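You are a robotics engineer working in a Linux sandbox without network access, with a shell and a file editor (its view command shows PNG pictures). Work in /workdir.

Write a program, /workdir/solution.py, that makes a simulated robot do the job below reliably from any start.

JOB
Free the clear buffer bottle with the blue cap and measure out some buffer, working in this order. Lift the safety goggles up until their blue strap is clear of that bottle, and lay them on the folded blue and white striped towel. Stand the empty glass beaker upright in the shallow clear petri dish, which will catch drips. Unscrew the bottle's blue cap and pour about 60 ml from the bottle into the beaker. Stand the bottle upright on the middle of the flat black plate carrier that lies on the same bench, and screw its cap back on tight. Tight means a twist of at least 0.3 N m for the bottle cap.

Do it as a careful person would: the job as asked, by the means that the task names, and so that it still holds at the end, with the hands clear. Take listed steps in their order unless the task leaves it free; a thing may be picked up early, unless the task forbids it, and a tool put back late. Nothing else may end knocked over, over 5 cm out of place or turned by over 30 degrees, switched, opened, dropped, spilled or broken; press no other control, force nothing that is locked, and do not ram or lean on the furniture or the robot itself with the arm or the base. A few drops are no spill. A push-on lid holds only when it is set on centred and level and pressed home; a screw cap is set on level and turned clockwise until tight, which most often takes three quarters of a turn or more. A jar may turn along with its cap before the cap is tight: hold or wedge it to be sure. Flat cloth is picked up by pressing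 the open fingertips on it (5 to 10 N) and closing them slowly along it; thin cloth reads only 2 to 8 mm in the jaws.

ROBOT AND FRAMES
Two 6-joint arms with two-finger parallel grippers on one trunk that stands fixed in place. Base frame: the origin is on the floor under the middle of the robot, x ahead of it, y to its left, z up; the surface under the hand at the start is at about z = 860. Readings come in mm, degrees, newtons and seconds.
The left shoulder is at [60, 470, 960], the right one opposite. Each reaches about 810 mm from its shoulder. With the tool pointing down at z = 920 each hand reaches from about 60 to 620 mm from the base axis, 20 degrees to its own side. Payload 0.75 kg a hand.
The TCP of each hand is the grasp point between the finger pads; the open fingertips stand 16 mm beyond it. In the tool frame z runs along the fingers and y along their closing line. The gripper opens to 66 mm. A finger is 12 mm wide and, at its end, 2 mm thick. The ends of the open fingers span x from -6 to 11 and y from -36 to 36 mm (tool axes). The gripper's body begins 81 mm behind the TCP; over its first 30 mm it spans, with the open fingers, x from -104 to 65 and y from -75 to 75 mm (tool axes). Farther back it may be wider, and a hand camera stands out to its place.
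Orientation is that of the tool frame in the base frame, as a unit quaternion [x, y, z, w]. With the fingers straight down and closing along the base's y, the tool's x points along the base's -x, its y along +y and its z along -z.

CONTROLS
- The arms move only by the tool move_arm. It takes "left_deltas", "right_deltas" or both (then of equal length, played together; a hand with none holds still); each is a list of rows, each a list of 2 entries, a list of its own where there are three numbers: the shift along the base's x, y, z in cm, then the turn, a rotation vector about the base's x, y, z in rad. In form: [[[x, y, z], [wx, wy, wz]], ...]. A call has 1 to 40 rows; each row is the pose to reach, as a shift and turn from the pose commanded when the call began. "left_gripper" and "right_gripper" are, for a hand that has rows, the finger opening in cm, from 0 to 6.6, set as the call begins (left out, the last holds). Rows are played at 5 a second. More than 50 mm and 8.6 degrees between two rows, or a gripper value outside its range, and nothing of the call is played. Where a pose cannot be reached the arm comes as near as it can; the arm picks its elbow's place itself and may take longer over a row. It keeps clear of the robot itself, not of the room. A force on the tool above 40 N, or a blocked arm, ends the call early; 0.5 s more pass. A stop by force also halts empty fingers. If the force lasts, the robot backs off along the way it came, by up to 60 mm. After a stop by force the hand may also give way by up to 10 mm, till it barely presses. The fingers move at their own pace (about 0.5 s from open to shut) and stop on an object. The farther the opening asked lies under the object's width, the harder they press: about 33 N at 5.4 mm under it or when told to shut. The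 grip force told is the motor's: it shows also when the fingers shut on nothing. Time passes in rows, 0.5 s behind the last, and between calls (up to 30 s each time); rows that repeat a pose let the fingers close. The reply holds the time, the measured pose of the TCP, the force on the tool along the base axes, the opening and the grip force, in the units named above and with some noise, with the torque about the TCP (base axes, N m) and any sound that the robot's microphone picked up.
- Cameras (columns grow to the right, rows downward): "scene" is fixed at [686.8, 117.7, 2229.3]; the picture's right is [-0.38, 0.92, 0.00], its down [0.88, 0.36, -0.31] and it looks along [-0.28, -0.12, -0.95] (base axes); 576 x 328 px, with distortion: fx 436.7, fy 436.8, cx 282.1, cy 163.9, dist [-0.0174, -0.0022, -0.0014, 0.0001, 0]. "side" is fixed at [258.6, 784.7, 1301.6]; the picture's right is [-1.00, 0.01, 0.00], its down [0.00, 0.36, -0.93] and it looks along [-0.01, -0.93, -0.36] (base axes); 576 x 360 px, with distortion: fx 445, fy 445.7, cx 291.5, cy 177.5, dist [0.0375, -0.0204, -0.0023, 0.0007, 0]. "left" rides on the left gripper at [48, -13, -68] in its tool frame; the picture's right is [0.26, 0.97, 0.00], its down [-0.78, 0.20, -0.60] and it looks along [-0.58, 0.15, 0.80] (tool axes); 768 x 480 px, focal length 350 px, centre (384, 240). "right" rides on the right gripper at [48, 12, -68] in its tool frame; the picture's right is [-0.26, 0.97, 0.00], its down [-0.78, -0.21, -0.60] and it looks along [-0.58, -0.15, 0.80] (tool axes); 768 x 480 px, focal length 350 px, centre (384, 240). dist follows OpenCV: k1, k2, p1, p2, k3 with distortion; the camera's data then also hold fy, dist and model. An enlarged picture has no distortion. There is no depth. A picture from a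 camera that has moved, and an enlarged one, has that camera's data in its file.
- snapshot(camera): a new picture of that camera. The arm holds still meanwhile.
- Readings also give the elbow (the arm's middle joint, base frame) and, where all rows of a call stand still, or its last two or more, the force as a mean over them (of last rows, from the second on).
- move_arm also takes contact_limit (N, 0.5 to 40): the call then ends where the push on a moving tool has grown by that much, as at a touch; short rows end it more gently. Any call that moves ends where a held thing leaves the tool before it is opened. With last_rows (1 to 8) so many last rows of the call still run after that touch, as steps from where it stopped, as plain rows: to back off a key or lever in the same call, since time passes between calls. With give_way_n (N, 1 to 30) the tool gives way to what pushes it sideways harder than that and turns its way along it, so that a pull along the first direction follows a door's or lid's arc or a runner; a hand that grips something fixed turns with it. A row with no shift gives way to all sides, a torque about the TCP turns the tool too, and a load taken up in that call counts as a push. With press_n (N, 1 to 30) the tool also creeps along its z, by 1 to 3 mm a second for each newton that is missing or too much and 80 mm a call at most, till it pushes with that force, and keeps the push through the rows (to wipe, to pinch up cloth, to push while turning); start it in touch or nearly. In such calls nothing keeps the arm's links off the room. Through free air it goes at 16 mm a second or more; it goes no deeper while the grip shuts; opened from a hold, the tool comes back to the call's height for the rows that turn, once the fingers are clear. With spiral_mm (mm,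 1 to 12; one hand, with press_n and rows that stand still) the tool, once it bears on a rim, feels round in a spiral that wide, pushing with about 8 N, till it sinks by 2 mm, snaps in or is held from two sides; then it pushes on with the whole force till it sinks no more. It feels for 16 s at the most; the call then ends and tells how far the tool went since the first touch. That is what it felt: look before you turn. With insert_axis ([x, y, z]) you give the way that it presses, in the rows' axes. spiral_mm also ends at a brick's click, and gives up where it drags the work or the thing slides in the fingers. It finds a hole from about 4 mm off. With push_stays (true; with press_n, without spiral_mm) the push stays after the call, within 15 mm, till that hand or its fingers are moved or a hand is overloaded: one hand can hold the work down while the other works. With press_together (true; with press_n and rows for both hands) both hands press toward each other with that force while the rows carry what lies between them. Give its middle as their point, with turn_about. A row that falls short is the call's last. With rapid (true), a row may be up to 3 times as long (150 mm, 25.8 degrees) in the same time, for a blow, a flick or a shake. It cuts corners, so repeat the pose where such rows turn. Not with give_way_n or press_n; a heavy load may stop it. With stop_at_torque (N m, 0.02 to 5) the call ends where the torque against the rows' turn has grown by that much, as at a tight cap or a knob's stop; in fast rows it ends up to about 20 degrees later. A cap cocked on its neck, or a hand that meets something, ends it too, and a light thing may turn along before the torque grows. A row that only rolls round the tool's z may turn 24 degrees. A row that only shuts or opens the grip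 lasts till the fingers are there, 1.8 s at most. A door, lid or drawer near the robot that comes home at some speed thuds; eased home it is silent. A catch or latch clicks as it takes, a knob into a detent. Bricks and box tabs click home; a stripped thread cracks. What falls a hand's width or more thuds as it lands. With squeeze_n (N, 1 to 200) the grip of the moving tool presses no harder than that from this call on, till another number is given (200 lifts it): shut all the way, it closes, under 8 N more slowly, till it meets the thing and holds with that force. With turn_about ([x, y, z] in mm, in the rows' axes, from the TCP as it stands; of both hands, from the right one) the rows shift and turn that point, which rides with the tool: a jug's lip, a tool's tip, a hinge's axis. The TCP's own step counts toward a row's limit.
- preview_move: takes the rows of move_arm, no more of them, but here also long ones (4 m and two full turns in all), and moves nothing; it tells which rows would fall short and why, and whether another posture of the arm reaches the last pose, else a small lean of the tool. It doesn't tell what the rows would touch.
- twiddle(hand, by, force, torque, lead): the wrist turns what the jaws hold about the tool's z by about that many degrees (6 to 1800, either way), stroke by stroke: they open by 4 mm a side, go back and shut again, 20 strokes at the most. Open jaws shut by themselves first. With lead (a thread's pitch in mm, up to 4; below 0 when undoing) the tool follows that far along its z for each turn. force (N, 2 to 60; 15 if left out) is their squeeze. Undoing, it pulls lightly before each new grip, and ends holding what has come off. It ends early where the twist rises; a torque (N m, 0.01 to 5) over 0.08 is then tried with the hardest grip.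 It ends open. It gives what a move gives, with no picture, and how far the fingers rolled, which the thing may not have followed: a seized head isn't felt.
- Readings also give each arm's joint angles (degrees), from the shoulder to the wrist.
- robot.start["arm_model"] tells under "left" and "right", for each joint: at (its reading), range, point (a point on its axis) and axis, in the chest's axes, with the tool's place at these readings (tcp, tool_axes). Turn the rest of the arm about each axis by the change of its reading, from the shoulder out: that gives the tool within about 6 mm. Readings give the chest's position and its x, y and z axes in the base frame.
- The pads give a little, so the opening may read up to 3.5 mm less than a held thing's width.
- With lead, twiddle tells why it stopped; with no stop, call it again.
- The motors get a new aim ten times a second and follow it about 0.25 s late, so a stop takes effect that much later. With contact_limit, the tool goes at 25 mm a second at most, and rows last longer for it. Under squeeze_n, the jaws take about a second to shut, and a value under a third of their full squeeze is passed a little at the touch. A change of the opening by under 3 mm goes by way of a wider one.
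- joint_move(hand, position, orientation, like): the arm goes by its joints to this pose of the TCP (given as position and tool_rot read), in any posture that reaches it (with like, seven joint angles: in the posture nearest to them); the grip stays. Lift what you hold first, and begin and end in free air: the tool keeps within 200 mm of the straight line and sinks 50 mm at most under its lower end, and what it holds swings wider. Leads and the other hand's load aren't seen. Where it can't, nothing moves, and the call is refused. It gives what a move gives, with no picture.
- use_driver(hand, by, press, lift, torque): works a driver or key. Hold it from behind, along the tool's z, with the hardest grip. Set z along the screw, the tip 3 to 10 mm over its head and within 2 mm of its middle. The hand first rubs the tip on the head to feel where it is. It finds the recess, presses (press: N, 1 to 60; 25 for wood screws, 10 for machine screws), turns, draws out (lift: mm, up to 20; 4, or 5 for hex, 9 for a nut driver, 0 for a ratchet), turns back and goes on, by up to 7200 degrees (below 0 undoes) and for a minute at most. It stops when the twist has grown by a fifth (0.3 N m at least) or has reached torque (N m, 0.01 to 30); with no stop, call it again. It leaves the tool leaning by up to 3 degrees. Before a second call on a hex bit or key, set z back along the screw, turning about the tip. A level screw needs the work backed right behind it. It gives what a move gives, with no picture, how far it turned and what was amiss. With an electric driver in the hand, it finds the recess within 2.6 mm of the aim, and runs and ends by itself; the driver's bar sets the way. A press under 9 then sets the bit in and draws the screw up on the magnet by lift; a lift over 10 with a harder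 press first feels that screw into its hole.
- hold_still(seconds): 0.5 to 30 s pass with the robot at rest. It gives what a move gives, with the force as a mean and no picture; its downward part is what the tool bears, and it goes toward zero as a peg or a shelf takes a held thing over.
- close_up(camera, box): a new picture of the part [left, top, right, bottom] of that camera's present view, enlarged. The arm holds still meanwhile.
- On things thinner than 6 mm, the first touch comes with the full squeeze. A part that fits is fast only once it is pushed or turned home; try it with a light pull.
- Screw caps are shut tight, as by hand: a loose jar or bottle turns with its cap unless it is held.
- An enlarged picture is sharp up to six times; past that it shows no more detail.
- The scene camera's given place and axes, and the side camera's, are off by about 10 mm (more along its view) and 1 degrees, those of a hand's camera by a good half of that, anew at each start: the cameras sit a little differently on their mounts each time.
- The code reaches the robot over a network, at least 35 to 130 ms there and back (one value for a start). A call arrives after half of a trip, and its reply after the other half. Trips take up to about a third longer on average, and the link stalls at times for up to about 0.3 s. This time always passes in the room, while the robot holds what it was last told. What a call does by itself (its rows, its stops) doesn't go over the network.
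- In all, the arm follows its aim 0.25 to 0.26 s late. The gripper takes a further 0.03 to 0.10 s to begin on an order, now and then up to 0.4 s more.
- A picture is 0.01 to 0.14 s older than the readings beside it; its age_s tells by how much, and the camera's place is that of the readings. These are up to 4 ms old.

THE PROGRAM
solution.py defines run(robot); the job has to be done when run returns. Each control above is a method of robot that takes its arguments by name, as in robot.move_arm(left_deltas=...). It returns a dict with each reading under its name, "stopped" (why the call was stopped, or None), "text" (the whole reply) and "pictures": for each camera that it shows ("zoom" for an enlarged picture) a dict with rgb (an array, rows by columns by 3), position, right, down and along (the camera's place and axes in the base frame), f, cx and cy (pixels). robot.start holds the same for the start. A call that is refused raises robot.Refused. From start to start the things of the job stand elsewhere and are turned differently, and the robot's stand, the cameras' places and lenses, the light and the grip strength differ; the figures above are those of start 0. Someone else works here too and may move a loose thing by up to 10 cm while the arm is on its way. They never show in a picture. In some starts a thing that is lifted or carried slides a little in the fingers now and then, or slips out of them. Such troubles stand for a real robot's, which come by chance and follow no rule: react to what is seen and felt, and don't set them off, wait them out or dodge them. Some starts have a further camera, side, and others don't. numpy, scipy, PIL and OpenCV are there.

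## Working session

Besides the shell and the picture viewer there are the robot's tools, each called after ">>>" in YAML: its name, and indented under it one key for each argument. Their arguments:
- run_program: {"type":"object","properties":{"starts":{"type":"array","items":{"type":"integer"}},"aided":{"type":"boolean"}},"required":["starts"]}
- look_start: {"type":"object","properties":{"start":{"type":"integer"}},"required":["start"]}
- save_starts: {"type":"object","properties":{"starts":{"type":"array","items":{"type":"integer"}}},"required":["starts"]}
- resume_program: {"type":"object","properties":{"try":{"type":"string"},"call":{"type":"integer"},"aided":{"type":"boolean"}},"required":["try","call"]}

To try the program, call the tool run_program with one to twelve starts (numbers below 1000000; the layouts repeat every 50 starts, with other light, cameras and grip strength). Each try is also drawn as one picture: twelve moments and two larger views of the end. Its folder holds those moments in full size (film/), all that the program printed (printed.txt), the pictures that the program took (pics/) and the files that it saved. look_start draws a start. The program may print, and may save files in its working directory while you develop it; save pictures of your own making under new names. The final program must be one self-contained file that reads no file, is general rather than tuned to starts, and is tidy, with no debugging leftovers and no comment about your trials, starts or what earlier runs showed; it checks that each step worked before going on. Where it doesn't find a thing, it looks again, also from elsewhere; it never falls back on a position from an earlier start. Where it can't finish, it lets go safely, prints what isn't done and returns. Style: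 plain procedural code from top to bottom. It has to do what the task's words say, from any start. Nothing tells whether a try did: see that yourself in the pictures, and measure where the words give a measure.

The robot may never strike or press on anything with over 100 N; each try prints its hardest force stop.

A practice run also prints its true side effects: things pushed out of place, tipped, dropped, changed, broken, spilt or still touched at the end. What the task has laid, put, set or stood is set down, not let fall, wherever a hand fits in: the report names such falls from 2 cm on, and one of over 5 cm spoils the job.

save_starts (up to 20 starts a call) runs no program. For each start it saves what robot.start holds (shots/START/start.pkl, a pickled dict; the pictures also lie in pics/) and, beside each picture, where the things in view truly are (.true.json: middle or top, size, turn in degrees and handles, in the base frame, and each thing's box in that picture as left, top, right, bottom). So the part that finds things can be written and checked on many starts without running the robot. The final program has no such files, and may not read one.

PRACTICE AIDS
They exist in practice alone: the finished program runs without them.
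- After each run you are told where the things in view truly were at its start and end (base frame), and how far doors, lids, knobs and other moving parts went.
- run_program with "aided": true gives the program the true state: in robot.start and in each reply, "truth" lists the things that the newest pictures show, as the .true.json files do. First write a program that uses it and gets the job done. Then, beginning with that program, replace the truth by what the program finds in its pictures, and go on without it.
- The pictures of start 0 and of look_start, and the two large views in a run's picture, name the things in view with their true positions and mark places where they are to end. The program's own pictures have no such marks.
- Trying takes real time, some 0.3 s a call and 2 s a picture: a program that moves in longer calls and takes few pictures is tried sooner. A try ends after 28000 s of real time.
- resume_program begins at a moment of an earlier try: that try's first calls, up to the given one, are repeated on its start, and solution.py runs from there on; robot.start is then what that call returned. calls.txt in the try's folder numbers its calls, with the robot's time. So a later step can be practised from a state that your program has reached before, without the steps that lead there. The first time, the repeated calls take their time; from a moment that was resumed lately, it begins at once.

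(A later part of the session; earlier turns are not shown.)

```bash
cd /workdir && wc -l src/*.py dev/*.py && cat src/a_arm.py src/b_move.py
```

```text
   184 src/a_arm.py
   110 src/b_move.py
   158 src/b_plan.py
   108 src/c_cam.py
   174 src/d_cal.py
   188 src/e_see.py
   398 src/f_job.py
    99 dev/ba0.py
    62 dev/ba1.py
    41 dev/boxfit.py
    16 dev/cal2.py
    49 dev/cal3.py
     3 dev/cal4.py
    20 dev/cal5.py
     4 dev/cams.py
    17 dev/chk0.py
    12 dev/crop.py
    98 dev/dbg.py
    22 dev/exp1.py
    15 dev/exp10.py
    25 dev/exp11.py
    32 dev/exp12.py
    15 dev/exp13.py
    25 dev/exp14.py
    13 dev/exp15.py
     2 dev/exp16.py
    34 dev/exp2.py
    14 dev/exp3.py
    27 dev/exp4.py
    22 dev/exp5.py
    17 dev/exp6.py
    20 dev/exp7.py
    14 dev/exp8.py
    17 dev/exp9.py
     2 dev/exp_tmp.py
    56 dev/fake.py
    22 dev/fing0.py
    16 dev/fr0.py
    17 dev/fr1.py
    27 dev/fr2.py
    14 dev/intr.py
    19 dev/kin.py
    11 dev/lay.py
    59 dev/lib0.py
    12 dev/model0.py
    33 dev/model1.py
    15 dev/mont.py
    21 dev/off.py
    20 dev/p1.py
    14 dev/p2.py
     6 dev/p3.py
    16 dev/p4.py
    19 dev/plot.py
    10 dev/reach.py
    22 dev/summ.py
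    11 dev/v1.py
    27 dev/v2.py
    20 dev/v3.py
    26 dev/v4.py
    18 dev/v5.py
    28 dev/v6.py
    18 dev/v7.py
    11 dev/v8.py
    19 dev/vis0.py
  2664 total
import itertools

import cv2
import numpy as np
from scipy import fft
from scipy.spatial.distance import cdist
from scipy.spatial.transform import Rotation

# Lengths are in mm, in the base frame. A pose is a pair (position, rotation matrix).
BENCH = 860.0
WORKSPACE = np.array([[150.0, -620.0], [800.0, 620.0]])
UP = np.array([0.0, 0.0, 1.0])
HANDS = ("left", "right")
SHOULDER = {"left": np.array([60.0, 470.0, 960.0]), "right": np.array([60.0, -470.0, 960.0])}
UPPER_ARM = np.array([60.0, 0.0, 300.0])
FOREARM, HAND_LENGTH = 300.0, 200.0
JOINT_LOW = np.radians([-175, -104, 14, -175, -105, -175])
JOINT_HIGH = np.radians([175, 70, 160, 175, 126, 175])
FRICTION = np.radians([0.2, 1.05, 0.42, 0.15, 0.2, 0.2])  # how far a command leads a moving joint
STIFFNESS = np.array([130, 180, 450, 45, 120, 20]) * 1000.0  # N mm per rad
SAG = np.radians([0, 0.5, 0.6, 0, 0, 0])

now = {}  # the robot and its newest readings
aim = {}  # for each hand, the motor angles last commanded
lead = {}  # how far that command leads the joints for their friction
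droop = {}  # and how far beyond that it lies from their true angles in free air
things = {}  # the pose of each thing's foot where it last stood
held = {}  # for each hand that holds a thing, its name and its pose in the tool frame
model = {}  # the joints' offsets and the true places of shoulders and cameras


class Trouble(Exception):
    """A step did not work."""


# ---------------------------------------------------------------- geometry

def rot(vector):
    return cv2.Rodrigues(np.asarray(vector, float))[0]


def rotvec(matrix):
    return Rotation.from_matrix(matrix).as_rotvec()


def rot_y(angle):
    c, s = np.cos(angle), np.sin(angle)
    return np.array([[c, 0, s], [0, 1, 0], [-s, 0, c]])


def rot_z(angle):
    c, s = np.cos(angle), np.sin(angle)
    return np.array([[c, -s, 0], [s, c, 0], [0, 0, 1]])


def length(vector):
    return float(np.linalg.norm(vector))


def unit(vector):
    return np.asarray(vector, float) / length(vector)


def degrees_between(a, b):
    return float(np.degrees(np.arccos(np.clip((np.sum(a * b) - 1) / 2, -1, 1))))


def heading(vector):
    return float(np.degrees(np.arctan2(vector[1], vector[0])))


def level(degrees):
    return rot_z(np.radians(degrees))[:, 0]


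def at(point, z):
    return np.array([point[0], point[1], z], float)


def tool(towards, pitch, roll=0.0):
    """Fingers pointing to a heading, raised by pitch from straight down, and rolled."""
    return rot_z(np.radians(towards)) @ rot_y(np.radians(180 - pitch)) @ rot_z(np.radians(roll))


def compose(a, b):
    return a[0] + a[1] @ b[0], a[1] @ b[1]


def inverse(a):
    return -a[1].T @ a[0], a[1].T


def place(pose, points):
    return np.asarray(points, float) @ pose[1].T + pose[0]


def shifted(pose, shift):
    return pose[0] + shift, pose[1]


def turned(pose, point, vector):
    turn = rot(vector)
    return point + turn @ (pose[0] - point), turn @ pose[1]


# ---------------------------------------------------------------- kinematics

def links(shoulder, q):
    """The elbow, the wrist and the tool's pose."""
    upper = shoulder[1] @ rot_z(q[0]) @ rot_y(q[1])
    elbow = shoulder[0] + upper @ UPPER_ARM
    fore = upper @ rot_y(q[2])
    wrist = elbow + fore[:, 2] * FOREARM
    axes = fore @ rot_z(q[3]) @ rot_y(q[4]) @ rot_z(q[5])
    return elbow, wrist, (wrist + axes[:, 2] * HAND_LENGTH, axes)


def forward(hand, q):
    return links(model[hand, "shoulder"], q)[2]


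def as_told(hand, motor):
    """The pose that the robot itself reckons from motor angles."""
    return links((SHOULDER[hand], np.eye(3)), motor)[2]


def postures(hand, pose):
    """The elbow-up joint angles that reach a pose."""
    position, axes = compose(inverse(model[hand, "shoulder"]), pose)
    wrist = position - axes[:, 2] * HAND_LENGTH
    upper, crook = length(UPPER_ARM), np.arctan2(UPPER_ARM[0], UPPER_ARM[2])
    cosine = (wrist @ wrist - upper ** 2 - FOREARM ** 2) / (2 * upper * FOREARM)
    if abs(cosine) > 1:
        return []
    bend = np.arccos(cosine)
    lean = np.arctan2(np.hypot(*wrist[:2]), wrist[2])
    lean -= np.arctan2(FOREARM * np.sin(bend), upper + FOREARM * cosine)
    swing = np.arctan2(wrist[1], wrist[0])
    m = (rot_z(swing) @ rot_y(lean + bend)).T @ axes
    found = [np.array([swing, lean - crook, bend + crook, np.arctan2(s * m[1, 2], s * m[0, 2]),
                       s * np.arccos(np.clip(m[2, 2], -1, 1)), np.arctan2(s * m[2, 1], -s * m[2, 0])])
             for s in (1, -1)]
    return [q for q in found if joint_room(hand, q) > 0]


def joint_room(hand, q):
    """Degrees left to the nearest joint end."""
    motor = q - model[hand, "offset"]
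    return float(np.degrees(min((motor - JOINT_LOW).min(), (JOINT_HIGH - motor).min())))


def nearest_posture(hand, pose, q):
    return min(postures(hand, pose), key=lambda other: np.abs(other - q).sum(), default=None)


def motor_signs(hand):
    side = -1 if hand == "left" else 1
    return np.array([side, 1, 1, side, 1, side])


def motor_angles(hand):
    return np.radians(np.delete(now[hand + "_joint angles"], 2)) * motor_signs(hand)


def joints(hand):
    return motor_angles(hand) + model[hand, "offset"]


def reading(hand):
    return np.array(now[hand + "_position"]), Rotation.from_quat(now[hand + "_tool_rot"]).as_matrix()


def rounding(hand, pose):
    """A pose of the robot's telling, relative to the one that its rounded joint angles give."""
    return compose(inverse(as_told(hand, motor_angles(hand))), pose)


def pose_of(hand):
    return compose(forward(hand, joints(hand)), rounding(hand, reading(hand)))


def gap(hand):
    return now[hand + "_finger_gap"]



# ---------------------------------------------------------------- motion

def call(control, **arguments):
    reply = getattr(now["robot"], control)(**arguments)
    now.update({key: value for key, value in reply.items() if key.startswith(HANDS) or key == "time"})
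    return reply


def set_aim(hand, motor):
    """Take note of a command that the robot has set by itself."""
    aim[hand], droop[hand] = motor, -SAG - model[hand, "offset"]
    lead[hand] = np.clip(motor - joints(hand) - droop[hand], -FRICTION, FRICTION)


def swing(hand, q):
    """Let the robot go to a posture by its joints."""
    motor = q - model[hand, "offset"]
    position, axes = as_told(hand, motor)
    call("joint_move", hand=hand, position=position.tolist(), orientation=Rotation.from_matrix(axes).as_quat().tolist(),
         like=np.insert(np.degrees(motor * motor_signs(hand)), 2, 0).tolist())
    set_aim(hand, motor)


def give(hand, q, force):
    """How far the soft joints must be commanded beyond a posture for the tool to push with a force."""
    here = forward(hand, q)[0]
    return np.array([(forward(hand, q + step)[0] - here) @ force for step in 1e-4 * np.eye(6)]) / 1e-4 / STIFFNESS


def play(hand, path, push=None, **options):
    """Run through true joint angles: in free air, or in touch while pushing with a force. Returns why it stopped."""
    start, ahead = joints(hand), lead[hand]
    poses = [as_told(hand, aim[hand])]
    for before, q in zip([start] + path, path):
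        ahead = np.clip(ahead + 12 * (q - before), -FRICTION, FRICTION)
        command = q + droop[hand] + ahead + (0 if push is None else give(hand, q, push))
        poses += between(poses[-1], as_told(hand, command), 48, 8.3)
    poses.append(poses[-1])
    for first in range(0, len(poses) - 1, 40):
        origin = poses[first]
        rows = [[((pose[0] - origin[0]) / 10).tolist(), rotvec(pose[1] @ origin[1].T).tolist()]
                for pose in poses[first + 1:first + 41]]
        stopped = call("move_arm", **{hand + "_deltas": rows}, **options)["stopped"]
        if stopped:
            set_aim(hand, motor_angles(hand) - SAG)
            return stopped
    aim[hand], lead[hand] = command, ahead
    if push is None:
        stuck = np.abs(joints(hand) - start) < np.radians(0.15)
        lead[hand] = np.clip(ahead + stuck * (path[-1] - joints(hand)), -FRICTION, FRICTION)
        droop[hand] = command - joints(hand) - lead[hand]
    return None


def between(a, b, step, turn):
    """Poses on the straight way from a to b, without a."""
    vector = rotvec(b[1] @ a[1].T)
    count = int(max(1, np.ceil(length(b[0] - a[0]) / step), np.ceil(np.degrees(length(vector)) / turn)))
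    return [(a[0] + (b[0] - a[0]) * k / count, rot(vector * k / count) @ a[1]) for k in range(1, count + 1)]


def track(hand, poses, q, step, turn):
    """Joint angles that go straight from q through poses without a jump, or None."""
    path = []
    for a, b in zip([forward(hand, q)] + poses, poses):
        for pose in between(a, b, step, turn):
            following = nearest_posture(hand, pose, q)
            if following is None or np.abs(following - q).max() > 0.6:
                return None
            q = following
            path.append(q)
    return path


def joint_line(hand, a, b, step=36.0, turn=7.0):
    """Joint angles on the even way from a to b, without a, close enough to be rows."""
    poses = [forward(hand, a + (b - a) * k / 6) for k in range(7)]
    longest = max(max(length(p[0] - n[0]) / step, degrees_between(p[1], n[1]) / turn)
                  for p, n in zip(poses, poses[1:]))
    count = int(max(1, np.ceil(6 * longest), np.ceil(np.degrees(np.abs(b - a).max()) / (1.5 * turn))))
    return [a + (b - a) * k / count for k in range(1, count + 1)]


def glide(hand, poses, step=15.0, turn=4.0, **options):
    """Move straight through true poses. Returns why the arm stopped early, or None."""
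    path = track(hand, poses, joints(hand), step, turn)
    if path is None:
        raise Trouble(f"the {hand} arm cannot follow a straight way")
    return play(hand, path, **options)


def slide(hand, *poses, **options):
    stopped = glide(hand, list(poses), **options)
    if stopped:
        raise Trouble(f"the {hand} arm was {stopped}")


def approach(hand, pose, back):
    """Come to a pose from a direction in ever slower legs, each of which makes up for the last one's miss."""
    for distance, step in ((22, 12), (8, 5), (0, 3)):
        if (pose_of(hand)[0] - pose[0]) @ unit(back) > distance + 4 or distance == 0:
            slide(hand, shifted(pose, distance * unit(back)), step=step)


def grip(hand, opening, **options):
    still = [[[0, 0, 0], [0, 0, 0]]] * 3
    call("move_arm", **{hand + "_deltas": still, hand + "_gripper": opening / 10}, **options)
    return gap(hand)
```

```bash
cd /workdir && cat src/b_plan.py src/f_job.py
```

```text
# ---------------------------------------------------------------- keeping clear

PARKED = {hand: np.radians([side * 64, -26, 96, 0, 110, 0]) for hand, side in zip(HANDS, (1, -1))}
# Balls (x, y, z, radius) in the tool frame: of a finger, with y outward from the jaw's face, and of the hand.
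FINGER_BALLS = np.array([[4, 3, 10, 6], [2, 6, -6, 10], [0, 11, -28, 17], [0, 16, -55, 22]], float)
FINGERS = 2 * len(FINGER_BALLS)
HAND_BALLS = np.array([[0, y, -92, 24] for y in (-55, -20, 20, 55)] + [
    [48, 0, -82, 20], [-80, 0, -105, 27], [-80, 0, -130, 27], [-40, 0, -105, 22], [0, 0, -125, 36], [0, 0, -165, 32]])
# Upright posts (x, y, radius, height) that make up each thing.
POSTS = {
    "bottle": [(0, 0, 32, 110), (0, 0, 22, 152)],
    "cap": [(0, 0, 21, 16)],
    "beaker": [(0, 0, 37, 96)],
    "dish": [(0, 0, 44, 14)],
    "towel": [(0, 0, 85, 17)],
    "carrier": [(x, y, 35, 30) for x in (-48, 4, 56) for y in (-29, 29)],
    "goggles": [(x, side * y, radius, height) for side in (-1, 1) for x, y, radius, height in (
        (-59, 12, 22, 76), (-48, 42, 22, 76), (-26, 66, 8, 58), (-8, 76, 5, 50), (10, 79, 4, 44), (31, 78, 4, 38),
        (49, 69, 4, 32), (64, 54, 4, 26), (72, 34, 4, 22), (77, 12, 4, 20))],
}
# Shifts by which a way through the air may dodge, the least first.
DODGES = sorted(np.array(list(itertools.product((0, -70, -140, 70), (0, -90, 90), (0, 45, 100, 170)))), key=length)


def other_hand(hand):
    return HANDS[hand == "left"]


def arm_balls(hand, q, opening):
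    """Rows of (x, y, z, radius): first the fingers', then those of hand and arm."""
    elbow, wrist, pose = links(model[hand, "shoulder"], q)
    local = [finger(FINGER_BALLS[:, :3], side, opening) for side in (-1, 1)] + [HAND_BALLS[:, :3]]
    arm = [np.linspace(wrist, elbow, 8), np.linspace(elbow, SHOULDER[hand], 8)[1:4]]
    radii = np.r_[FINGER_BALLS[:, 3], FINGER_BALLS[:, 3], HAND_BALLS[:, 3], [33] * 11]
    return np.c_[np.vstack([place(pose, np.vstack(local))] + arm), radii]


def ball_gap(a, b):
    return (cdist(a[:, :3], b[:, :3]) - a[:, 3:] - b[:, 3]).min()


def skin(name):
    """Points on a thing's outside, in its own frame."""
    return np.array([at((x, y) + radius * level(angle)[:2], z) for x, y, radius, height in POSTS[name]
                     for angle in np.linspace(0, 360, radius // 3 + 1, endpoint=False)
                     for z in np.linspace(0, height, height // 25 + 2)])


SKINS = {name: skin(name) for name in POSTS}


def where(name):
    for hand, (load, hold) in held.items():
        if load == name:
            return compose(pose_of(hand), hold)
    return things[name]


def clearance(hand, path, opening, load, touching=(), beside=None):
    """The least distance of an arm on a path, and of its load, from all else; fingers and load may touch some things."""
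    balls = np.array([arm_balls(hand, q, opening) for q in path])
    body = balls[:, FINGERS:].reshape(-1, 4)
    balls = balls.reshape(-1, 4)
    if load and load[1]:
        points = np.vstack([place(compose(forward(hand, q), load[1]), SKINS[load[0]]) for q in path])
        balls = np.vstack([balls, np.c_[points, np.zeros(len(points))]])

    def from_post(part, foot, radius, height):
        sideways = np.hypot(part[:, 0] - foot[0], part[:, 1] - foot[1]) - radius
        return (np.maximum(sideways, part[:, 2] - foot[2] - height) - part[:, 3]).min()

    least = [from_post(body if touching else balls, BENCH * UP, np.inf, 0), from_post(balls, SHOULDER[hand], 95, 0),
             (now["back edge"] - balls[:, 0] - balls[:, 3]).min()]
    for name in set(things) - {load and load[0]}:
        pose = where(name)
        least += [from_post(body if name in touching else balls, place(pose, [x, y, 0]), radius, height)
                  for x, y, radius, height in POSTS[name]]
    others = arm_balls(other_hand(hand), joints(other_hand(hand)) if beside is None else beside, gap(other_hand(hand)))
    return min(least + [ball_gap(balls, others)])


def ease(hand, path):
    """From 0 to 1, how far a path stays from the joints' ends, the wrist's dead centre and a straight arm."""
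    angles = np.degrees(path)
    return min((min(joint_room(hand, q) for q in path) - 2) / 12, (np.abs(angles[:, 4]).min() - 8) / 16,
               (angles[:, 2].min() - 22) / 16, 1)


def ranked(hand, ways, opening, load=None, touching=(), beside=None):
    """The ways (lists of poses, the preferred first) that an arm can take, as (merit, way, path), the best first."""
    ways, found = list(ways), []
    for number, way in enumerate(ways):
        for q in postures(hand, way[0]):
            path = track(hand, way, q, 25, 10)
            if path and ease(hand, path) > 0:
                room = min(ease(hand, path), clearance(hand, path, opening, load, touching, beside) / 22)
                if room > 0:
                    found.append((room * (1 - 0.4 * number / len(ways)), way, path))
    return sorted(found, key=lambda entry: -entry[0])


def route(hand, goal):
    """Postures by which the arm gets to a goal posture through free air, or None."""
    start, load = joints(hand), held.get(hand)

    def room(stops):
        path = [q for a, b in zip([start] + stops, stops) for q in joint_line(hand, a, b, 25, 10)]
        if load and load[0] in ("bottle", "beaker"):
            lean = max(np.arccos(min((forward(hand, q)[1] @ load[1][1])[2, 2], 1)) for q in path)
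            if lean > np.radians(35) or min(q[4] * np.sign(start[4]) for q in path) < np.radians(6):
                return -np.inf
        return clearance(hand, path, gap(hand), load)

    def dodged(q, dodge):
        found = nearest_posture(hand, shifted(forward(hand, q), dodge), q)
        return found if found is not None and np.abs(found - q).max() < 1.2 else q

    def detours():
        tucked_start, tucked_goal = (np.r_[q[0], PARKED[hand][1:]] for q in (start, goal))
        yield []
        for dodge in DODGES:
            first, middle, last = (dodged(q, dodge) for q in (start, (start + goal) / 2, goal))
            yield from ([middle], [first], [last], [first, last], [first, tucked_start], [tucked_goal, last])

    enough, best = min(28, 0.9 * clearance(hand, [start, goal], gap(hand), load)), (-np.inf, None)
    for stops in detours():
        best = max(best, (room(stops + [goal]), stops + [goal]), key=lambda entry: entry[0])
        if best[0] >= enough:
            break
    return best[1] if best[0] >= min(5, enough) else None


def travel(hand, stops):
    """Go by the joints through postures; the robot itself takes the wrist past its dead centre."""
    step = 22 if hand in held else 36
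    for stop in stops:
        start = joints(hand)
        if min(start[4] * np.sign(stop[4]), abs(stop[4])) < np.radians(5):
            swing(hand, stop)
        elif play(hand, joint_line(hand, start, stop, step, step / 5)):
            raise Trouble(f"the {hand} arm was stopped on its way")


def go_to_best(hand, entries):
    """Go to the beginning of the best of the ranked ways that can be got to, and return that way."""
    for _, way, path in entries[:8]:
        stops = route(hand, path[0])
        if stops:
            travel(hand, stops)
            return way
    raise Trouble(f"the {hand} arm finds no free way")


def park(hand):
    if np.abs(joints(hand) - PARKED[hand]).max() > 0.1:
        go_to_best(hand, [(1, None, [PARKED[hand]])])


# ---------------------------------------------------------------- handling

def by_closeness(values, wanted):
    return sorted(values, key=lambda value: abs(value - wanted))


def headings(hand, point, widest, step, bias=0):
    """Headings for a hand at a point: first straight out from its shoulder, then ever more across."""
    return [heading(point - SHOULDER[hand]) + turn for turn in by_closeness(range(-widest, widest + 1, step), bias)]


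def facing_of(pose):
    return heading(pose[1][:, 1]) - 90


def from_above(pose, *heights, back=0):
    """A way down to a pose, which may begin some distance back."""
    way = [shifted(pose, height * UP) for height in heights] + [pose]
    return [shifted(way[0], -back * level(facing_of(pose)))] * (back > 0) + way


def reach_for(hand, name, ways, opening, touching=(), floor=BENCH):
    """Go to the beginning of the best way to a thing, look from there, and return the way to where the thing is now."""
    for _ in range(3):
        before = things[name]
        way = go_to_best(hand, ranked(hand, ways(), opening, held.get(hand), (name,) + touching))
        if hand not in held:
            grip(hand, opening)
        look(name, hand, floor=floor)
        shift = things[name][0] - before[0]
        if length(shift) < 10 and degrees_between(things[name][1], before[1]) < 15:
            return [shifted(pose, shift) for pose in way]
    raise Trouble(f"the {name} does not stay in its place")


def take(hand, name, planned, least, most):
    """Shut the fingers on a thing, which they centre between them."""
    if not least <= grip(hand, 0) <= most:
        raise Trouble(f"the {hand} hand has no good hold of the {name}")
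    seen_from_hand = inverse(pose_of(hand))
    aside = place(seen_from_hand, planned[0])[1]
    held[hand] = name, shifted(compose(seen_from_hand, things[name]), [0, -aside, 0])
    DEBUG('take', name, gap(hand), err(hand, planned), hold_error(hand))


def holding(hand, pose):
    """The tool pose that gives the held thing a pose."""
    return compose(pose, inverse(held[hand][1]))


def set_down(hand, pose, force=3.0):
    """Lower the held thing to just over its place, then press it lightly on."""
    approach(hand, shifted(pose, 3 * UP), UP)
    DEBUG('over', err(hand, pose), hold_error(hand))
    slide(hand, pose, step=1.5, push=-force * UP)
    DEBUG('down', err(hand, pose), hold_error(hand))


def let_go(hand, opening, floor):
    name = held[hand][0]
    foot, axes = where(name)
    things[name] = at(foot, floor), rot_z(np.radians(heading(axes[:, 0])))
    del held[hand]
    slide(hand, pose_of(hand), push=0 * UP)
    grip(hand, opening)


def apart(a, b):
    return length((things[a][0] - things[b][0])[:2])


# ---------------------------------------------------------------- the goggles

TOWEL_TOP = BENCH + 16
STRAP = [((45, -72, 14), 30), ((56, -62, 10), 45), ((31, -79, 21), 12)]  # places for the fingertips, and its heading


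def strap_ways():
    """Ways to pinch the goggles' strap, with the fingers along it, and to lift it over the bottle."""
    for side, turn, (tip, along), pitch in itertools.product((1, -1), (0, 180), STRAP, (30, 35, 40, 45)):
        axes = tool(side * along + turn, pitch)
        grasp = np.multiply(tip, [1, side, 1]) - axes @ [0, 0, 16], axes
        yield from_above(compose(things["goggles"], grasp), 180, 60)


def towel_ways():
    """Ways to lay the goggles on the towel, with their low strap towards the carrier if possible."""
    towards = heading(things["carrier"][0] - things["towel"][0])
    for turn in by_closeness(range(-180, 180, 15), 0):
        yield from_above(holding("right", (at(things["towel"][0], TOWEL_TOP), rot_z(np.radians(towards + turn)))), 60)


def move_goggles():
    look("towel")
    look("bottle")
    way = reach_for("right", "goggles", strap_ways, 28)
    slide("right", way[1])
    approach("right", way[2], UP)
    take("right", "goggles", way[2], 1.0, 12)
    slide("right", *way[1::-1], step=10)
    DEBUG('lifted', hold_error('right'))
    way = go_to_best("right", ranked("right", towel_ways(), gap("right"), held["right"], ["towel"]))
    set_down("right", way[-1])
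    let_go("right", 28, TOWEL_TOP)
    slide("right", shifted(pose_of("right"), 90 * UP))
    park("right")
    look("goggles", floor=TOWEL_TOP)
    look("towel")
    if apart("goggles", "towel") > 30:
        raise Trouble("the goggles are not on the towel")


# ---------------------------------------------------------------- the beaker

DISH_FLOOR = BENCH + 4


def rim_ways():
    """Ways to pinch the beaker's wall, of the kind with which the dish is in best reach too."""
    def ways(foot, pitch, side):
        for towards in headings("left", foot, 120, 20):
            wall, axes = foot + 84 * UP + 33.5 * side * level(towards + 90), tool(towards, pitch)
            yield from_above((wall - axes @ [4.5, 0, 0], axes), 50, back=50)

    def merit(kind):
        return min(max([0] + [entry[0] for entry in ranked("left", ways(foot, *kind), 26, None, ["beaker"])])
                   for foot in (things["beaker"][0], at(things["dish"][0], DISH_FLOOR)))

    return ways(things["beaker"][0], *max(itertools.product((0, 20), (1, -1)), key=merit))


def standing_ways(foot, widest, height, back):
    """Ways to stand the held round thing upright on a place, turned as suits the arm."""
    own = facing_of(holding("left", (foot, np.eye(3))))
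    return [from_above(holding("left", (foot, rot_z(np.radians(towards - own)))), height, back=back)
            for towards in headings("left", foot, widest, widest // 12)]


def move_beaker():
    way = reach_for("left", "beaker", rim_ways, 26)
    slide("left", way[1])
    approach("left", way[2], UP)
    take("left", "beaker", way[2], -1, 8)
    slide("left", shifted(way[2], 40 * UP), step=8)
    DEBUG('lifted', hold_error('left'))
    way = reach_for("left", "dish", lambda: standing_ways(at(things["dish"][0], DISH_FLOOR), 120, 36, 90), 8)
    slide("left", way[1], step=12)
    set_down("left", way[2])
    let_go("left", 26, DISH_FLOOR)
    slide("left", shifted(pose_of("left"), 65 * UP), step=10)
    park("left")
    look("beaker", floor=DISH_FLOOR)
    DEBUG('placed', apart('beaker', 'dish'), tr(now['last'], 'lab beaker', 'petri dish'))
    if apart("beaker", "dish") > 9:
        raise Trouble("the beaker is not in the dish")


# ---------------------------------------------------------------- the carrier

CARRIER_TOP = BENCH + 24
LEFT_REACH = 745


def from_shoulder(hand, point):
    return length((point - SHOULDER[hand])[:2])


def off_carrier(points, middles):
    """How far points lie from the carrier as it passes through some places."""
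    local = (points[:, None] - np.reshape(middles, (-1, 3))) @ things["carrier"][1]
    return np.maximum(np.abs(local[..., 0] - 4.5) - 83.5, np.abs(local[..., 1]) - 61).min(1)


def working_places():
    """Where the bottle can stand to be opened, and where the carrier can be drawn for both hands to reach it."""
    bottle, carrier = things["bottle"][0], things["carrier"][0]
    if from_shoulder("left", carrier) <= LEFT_REACH:
        return bottle, carrier
    points = clutter()
    points = np.vstack([points[off_carrier(points, carrier) > 12]] +
                       [place(things[name], SKINS[name]) for name in ("towel", "goggles", "dish")])
    spots = grid(bottle[:2] - 75, bottle[:2] + 91, 15, BENCH).reshape(-1, 3)
    spot_costs = np.linalg.norm(spots - bottle, axis=1) + 20 * np.maximum(55 - cdist(spots, points).min(1), 0)
    options = []
    for radius, towards in itertools.product((LEFT_REACH - 10, LEFT_REACH - 35), np.arange(-70, -20, 1.5)):
        goal = at(SHOULDER["left"] + radius * level(towards), BENCH)
        lane = np.linspace(carrier, goal, 8)[1:]
        costs = spot_costs + 20 * np.maximum(53 - off_carrier(spots, lane), 0)
        crowding = np.sort(np.maximum(22 - off_carrier(points, lane), 0))[-5:].mean()
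        options.append((costs.min() + length(goal - carrier) + 10 * crowding, spots[costs.argmin()], goal))
    return min(options, key=lambda option: option[0])[1:]


def drag_ways(goal):
    """Ways to press the open fingertips on the carrier and to draw it to a goal; beside the bottle if that is on it."""
    middle, axes = things["carrier"]
    shift, loaded = at(goal - middle, 0), apart("bottle", "carrier") < 40
    places = [axes @ [x, y, 0] for x, y in itertools.product(range(-54, 55, 9), range(-36, 37, 9))] if loaded else [0 * UP]
    for offset in sorted(places, key=lambda offset: -offset @ shift):
        for towards, pitch in itertools.product(headings("right", middle + shift / 2, 80, 10), (30, 40, 50, 20)):
            tips = np.array([offset + side * 34 * level(towards + 90) for side in (-1, 1)])
            if (np.abs(tips @ axes)[:, :2] < [60, 40]).all() and not (loaded and np.linalg.norm(tips, axis=1).min() < 44):
                hand_axes = tool(towards, pitch)
                start = at(middle + offset, CARRIER_TOP) - hand_axes @ [8, 0, 16], hand_axes
                way = from_above(start, 50, back=60 * loaded)
                if not loaded or ranked("right", [way], 66, None, ["carrier"]):
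                    yield way + from_above(shifted(start, shift), 50)[::-1]


def drag_carrier(goal):
    for _ in range(4):
        if length((things["carrier"][0] - goal)[:2]) < 14:
            return
        loaded = apart("bottle", "carrier") < 40
        entries = ranked("right", drag_ways(goal), 66, ("bottle", None) if loaded else None, ["carrier"])
        way = go_to_best("right", entries)
        grip("right", 66)
        slide("right", *way[:-3])
        approach("right", shifted(way[-3], 3 * UP), UP)
        for force in (5, 10, 15):
            slide("right", way[-3], push=-force * UP)
        along = unit(way[-2][0] - way[-3][0])
        DEBUG('pressed', err('right', way[-3]), st('right'), true_place('carrier'))
        for pose in between(way[-3], way[-2], 50, 90):
            slide("right", pose, step=5, push=10 * along - 15 * UP)
            call('snapshot', camera='scene'); DEBUG('dragged', err('right', pose), st('right'), true_place('carrier'))
        slide("right", pose_of("right"), push=0 * UP)
        slide("right", shifted(pose_of("right"), 50 * UP), step=10)
        for name in ("bottle", "carrier")[not loaded:]:
            things[name] = at(goal, things[name][0][2]), things[name][1]
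        park("right")
        look("carrier")
    raise Trouble("the carrier does not follow the fingers")


# ---------------------------------------------------------------- the bottle and its cap

CAP_PITCH = 45


def cap_grip(foot, towards):
    axes = tool(towards, CAP_PITCH)
    return foot + 143 * UP - axes @ [3.5, 0, 8], axes


def stroke_ways(foot):
    """Ways to come down on the cap and to carry it round anticlockwise, the longest first."""
    for span, middle in itertools.product((70, 55, 40), headings("right", foot, 50, 10, 10)):
        poses = [cap_grip(foot, middle + turn) for turn in np.linspace(-span / 2, span / 2, 5)]
        yield from_above(poses[0], 30) + poses[1:-1] + from_above(poses[-1], 30)[::-1]


def leaving_room(entries, foot):
    """The left hand's ways to a place for the bottle, ranked anew by the room that they leave for work on the cap."""
    strokes = [(merit, np.vstack([arm_balls("right", q, 56)[FINGERS:] for q in path]))
               for merit, _, path in ranked("right", stroke_ways(foot), 56, ("bottle", None), ["bottle"], PARKED["left"])]

    def room(path):
        own = arm_balls("left", path[-1], 60)
        return max([0] + [min(merit, ball_gap(own, balls) / 30) for merit, balls in strokes])

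    return sorted([(merit * room(path), way, path) for merit, way, path in entries], key=lambda entry: -entry[0])


def body_ways(foot):
    """Ways to bring the left fingers round the bottle's neck and down its body."""
    for towards in headings("left", foot, 60, 6):
        yield from_above((foot + 75 * UP + 15 * level(towards), tool(towards, 80)), 65, back=70)


def wrist_down(entries):
    return [entry for entry in entries if entry[2][-1][4] < 0]


def hold_bottle():
    look("bottle")
    spot, goal = working_places()
    foot = things["bottle"][0]
    DEBUG('places', spot - foot, goal - things['carrier'][0])
    way = go_to_best("left", leaving_room(wrist_down(ranked("left", body_ways(foot), 66, None, ["bottle"])), foot))
    grip("left", 66)
    slide("left", way[1])
    approach("left", way[2], UP)
    take("left", "bottle", way[2], 54, 63)
    if length(spot - foot) > 5:
        slide("left", shifted(way[2], 25 * UP), step=8)
        entries = wrist_down(ranked("left", standing_ways(spot, 60, 25, 0), gap("left"), held["left"], ["bottle"]))
        set_down("left", go_to_best("left", leaving_room(entries, spot))[-1])
    now["carrier home"], now["carrier goal"] = things["carrier"][0], goal


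def fetch_carrier():
    drag_carrier(now["carrier goal"])


def open_bottle():
    slide("left", pose_of("left"), push=-4 * UP)
    things["bottle"] = at(where("bottle")[0], BENCH), np.eye(3)
    look("bottle")
    DEBUG('bottle seen - felt', things['bottle'][0] - where('bottle')[0], hold_error('left'))
    held["left"] = "bottle", compose(inverse(pose_of("left")), (things["bottle"][0], where("bottle")[1]))
    way = go_to_best("right", ranked("right", stroke_ways(things["bottle"][0]), 56, None, ["bottle"]))
    grip("right", 56)
    angles = [facing_of(way[0]) + turn for turn in np.linspace(0, degrees_between(way[0][1], way[-1][1]), 9)]
    undone = 0
    while undone < 600:
        def stroke():
            foot = place(where("bottle"), 143 * UP) - 143 * UP
            return [shifted(cap_grip(foot, angle), min(undone + angle - angles[0], 320) / 90 * UP) for angle in angles]
        if undone:
            slide("right", *stroke()[-2::-1], turn=8)
        approach("right", stroke()[0], UP)
        DEBUG('at cap', err('right', stroke()[0]))
        if not 36 < grip("right", 0) < 46:
            raise Trouble("the right hand has no good hold of the cap")
        rise = stroke()[0][0][2] - cap_grip(where("bottle")[0], 0)[0][2]
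        things["cap"] = shifted(where("bottle"), (135 + rise) * where("bottle")[1][:, 2])
        in_hand = compose(inverse(pose_of("right")), things.pop("cap"))
        poses = stroke()
        slide("right", *poses[1:], turn=4.5, push=1.5 * UP)
        undone += angles[-1] - angles[0]
        call('snapshot', camera='scene'); DEBUG('stroke', undone, err('right', poses[-1]), st('right'), st('left'), rel())
        if undone > 230:
            slide("right", shifted(poses[-1], 8 * UP), step=3, push=3 * UP)
            height = (compose(pose_of("right"), in_hand)[0] - where("bottle")[0])[2]
            DEBUG('pull', height, st('right'))
            if height > 144:
                break
            slide("right", shifted(pose_of("right"), 0 * UP), push=0 * UP)
        grip("right", 54)
    slide("right", way[-1], step=8)
    held["right"] = "cap", in_hand
    keep('cap', snapshot('right')); DEBUG('cap', hold_error('right'), in_hand)
    park("right")
    keep('cap', snapshot('right'))


# ---------------------------------------------------------------- pouring

def pour_pose(towards, side, tilt):
    """The tool's pose with the bottle tilted sideways; its lip nears the beaker's mouth as the tilt grows."""
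    own = facing_of(holding("left", (UP, np.eye(3))))
    tip = rot(level(towards) * np.radians(-side * tilt))
    across = level(towards + 90 * side)
    short, over = (np.interp(tilt, (0, 40, 60, 72, 90), values) for values in ((100, 56, 30, 14, 12), (95, 72, 48, 36, 26)))
    lip = things["beaker"][0] - short * across + (95 + over) * UP
    return holding("left", (lip - tip @ (18.5 * across + 148 * UP), tip @ rot_z(np.radians(towards - own))))


def pour_kinds():
    return list(itertools.product(headings("left", things["beaker"][0], 90, 10), (1, -1)))


def pour_ways():
    return [[pour_pose(*kind, tilt) for tilt in (0, 20, 40, 60, 72, 95)] for kind in pour_kinds()]


def start_pour():
    slide("left", shifted(pose_of("left"), 40 * UP), step=8)
    ways = pour_ways()
    way = go_to_best("left", wrist_down(ranked("left", ways, gap("left"), held["left"])))
    now["kind"] = pour_kinds()[[w is way for w in ways].index(True)]
    DEBUG('pour', now['kind'], hold_error('left'))


def dry_pour():
    slide("left", *[pour_pose(*now["kind"], tilt) for tilt in (20, 40, 60, 72, 88, 72, 60, 40, 20, 0)])


def stand_bottle():
    foot = at(things["carrier"][0], CARRIER_TOP)
    entries = wrist_down(ranked("left", standing_ways(foot, 36, 25, 60), gap("left"), held["left"], ["carrier"]))
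    way = go_to_best("left", leaving_room(entries, foot))
    slide("left", way[1])
    set_down("left", way[2])


def dry_close():
    way = go_to_best("right", ranked("right", stroke_ways(where("bottle")[0]), 41, None, ["bottle"]))
    slide("right", *way[1:]); held.pop("right", 0)
    park("right")
    let_go("left", 66, CARRIER_TOP); slide("left", *from_above(pose_of("left"), 65, back=70)[1::-1]); park("left")


def return_carrier():
    if length((things["carrier"][0] - now["carrier home"])[:2]) > 25:
        drag_carrier(now["carrier home"])


def prepare():
    for shift in ([0, 0, 0], [30, -20, 15]):
        if calibrate(survey(np.array(shift, float))):
            search(LEAST_SCORES)
            now["back edge"] = max(foot[0] for foot, _ in things.values()) + 100
            return
    raise Trouble("the cameras' pictures of the bench do not agree")
```

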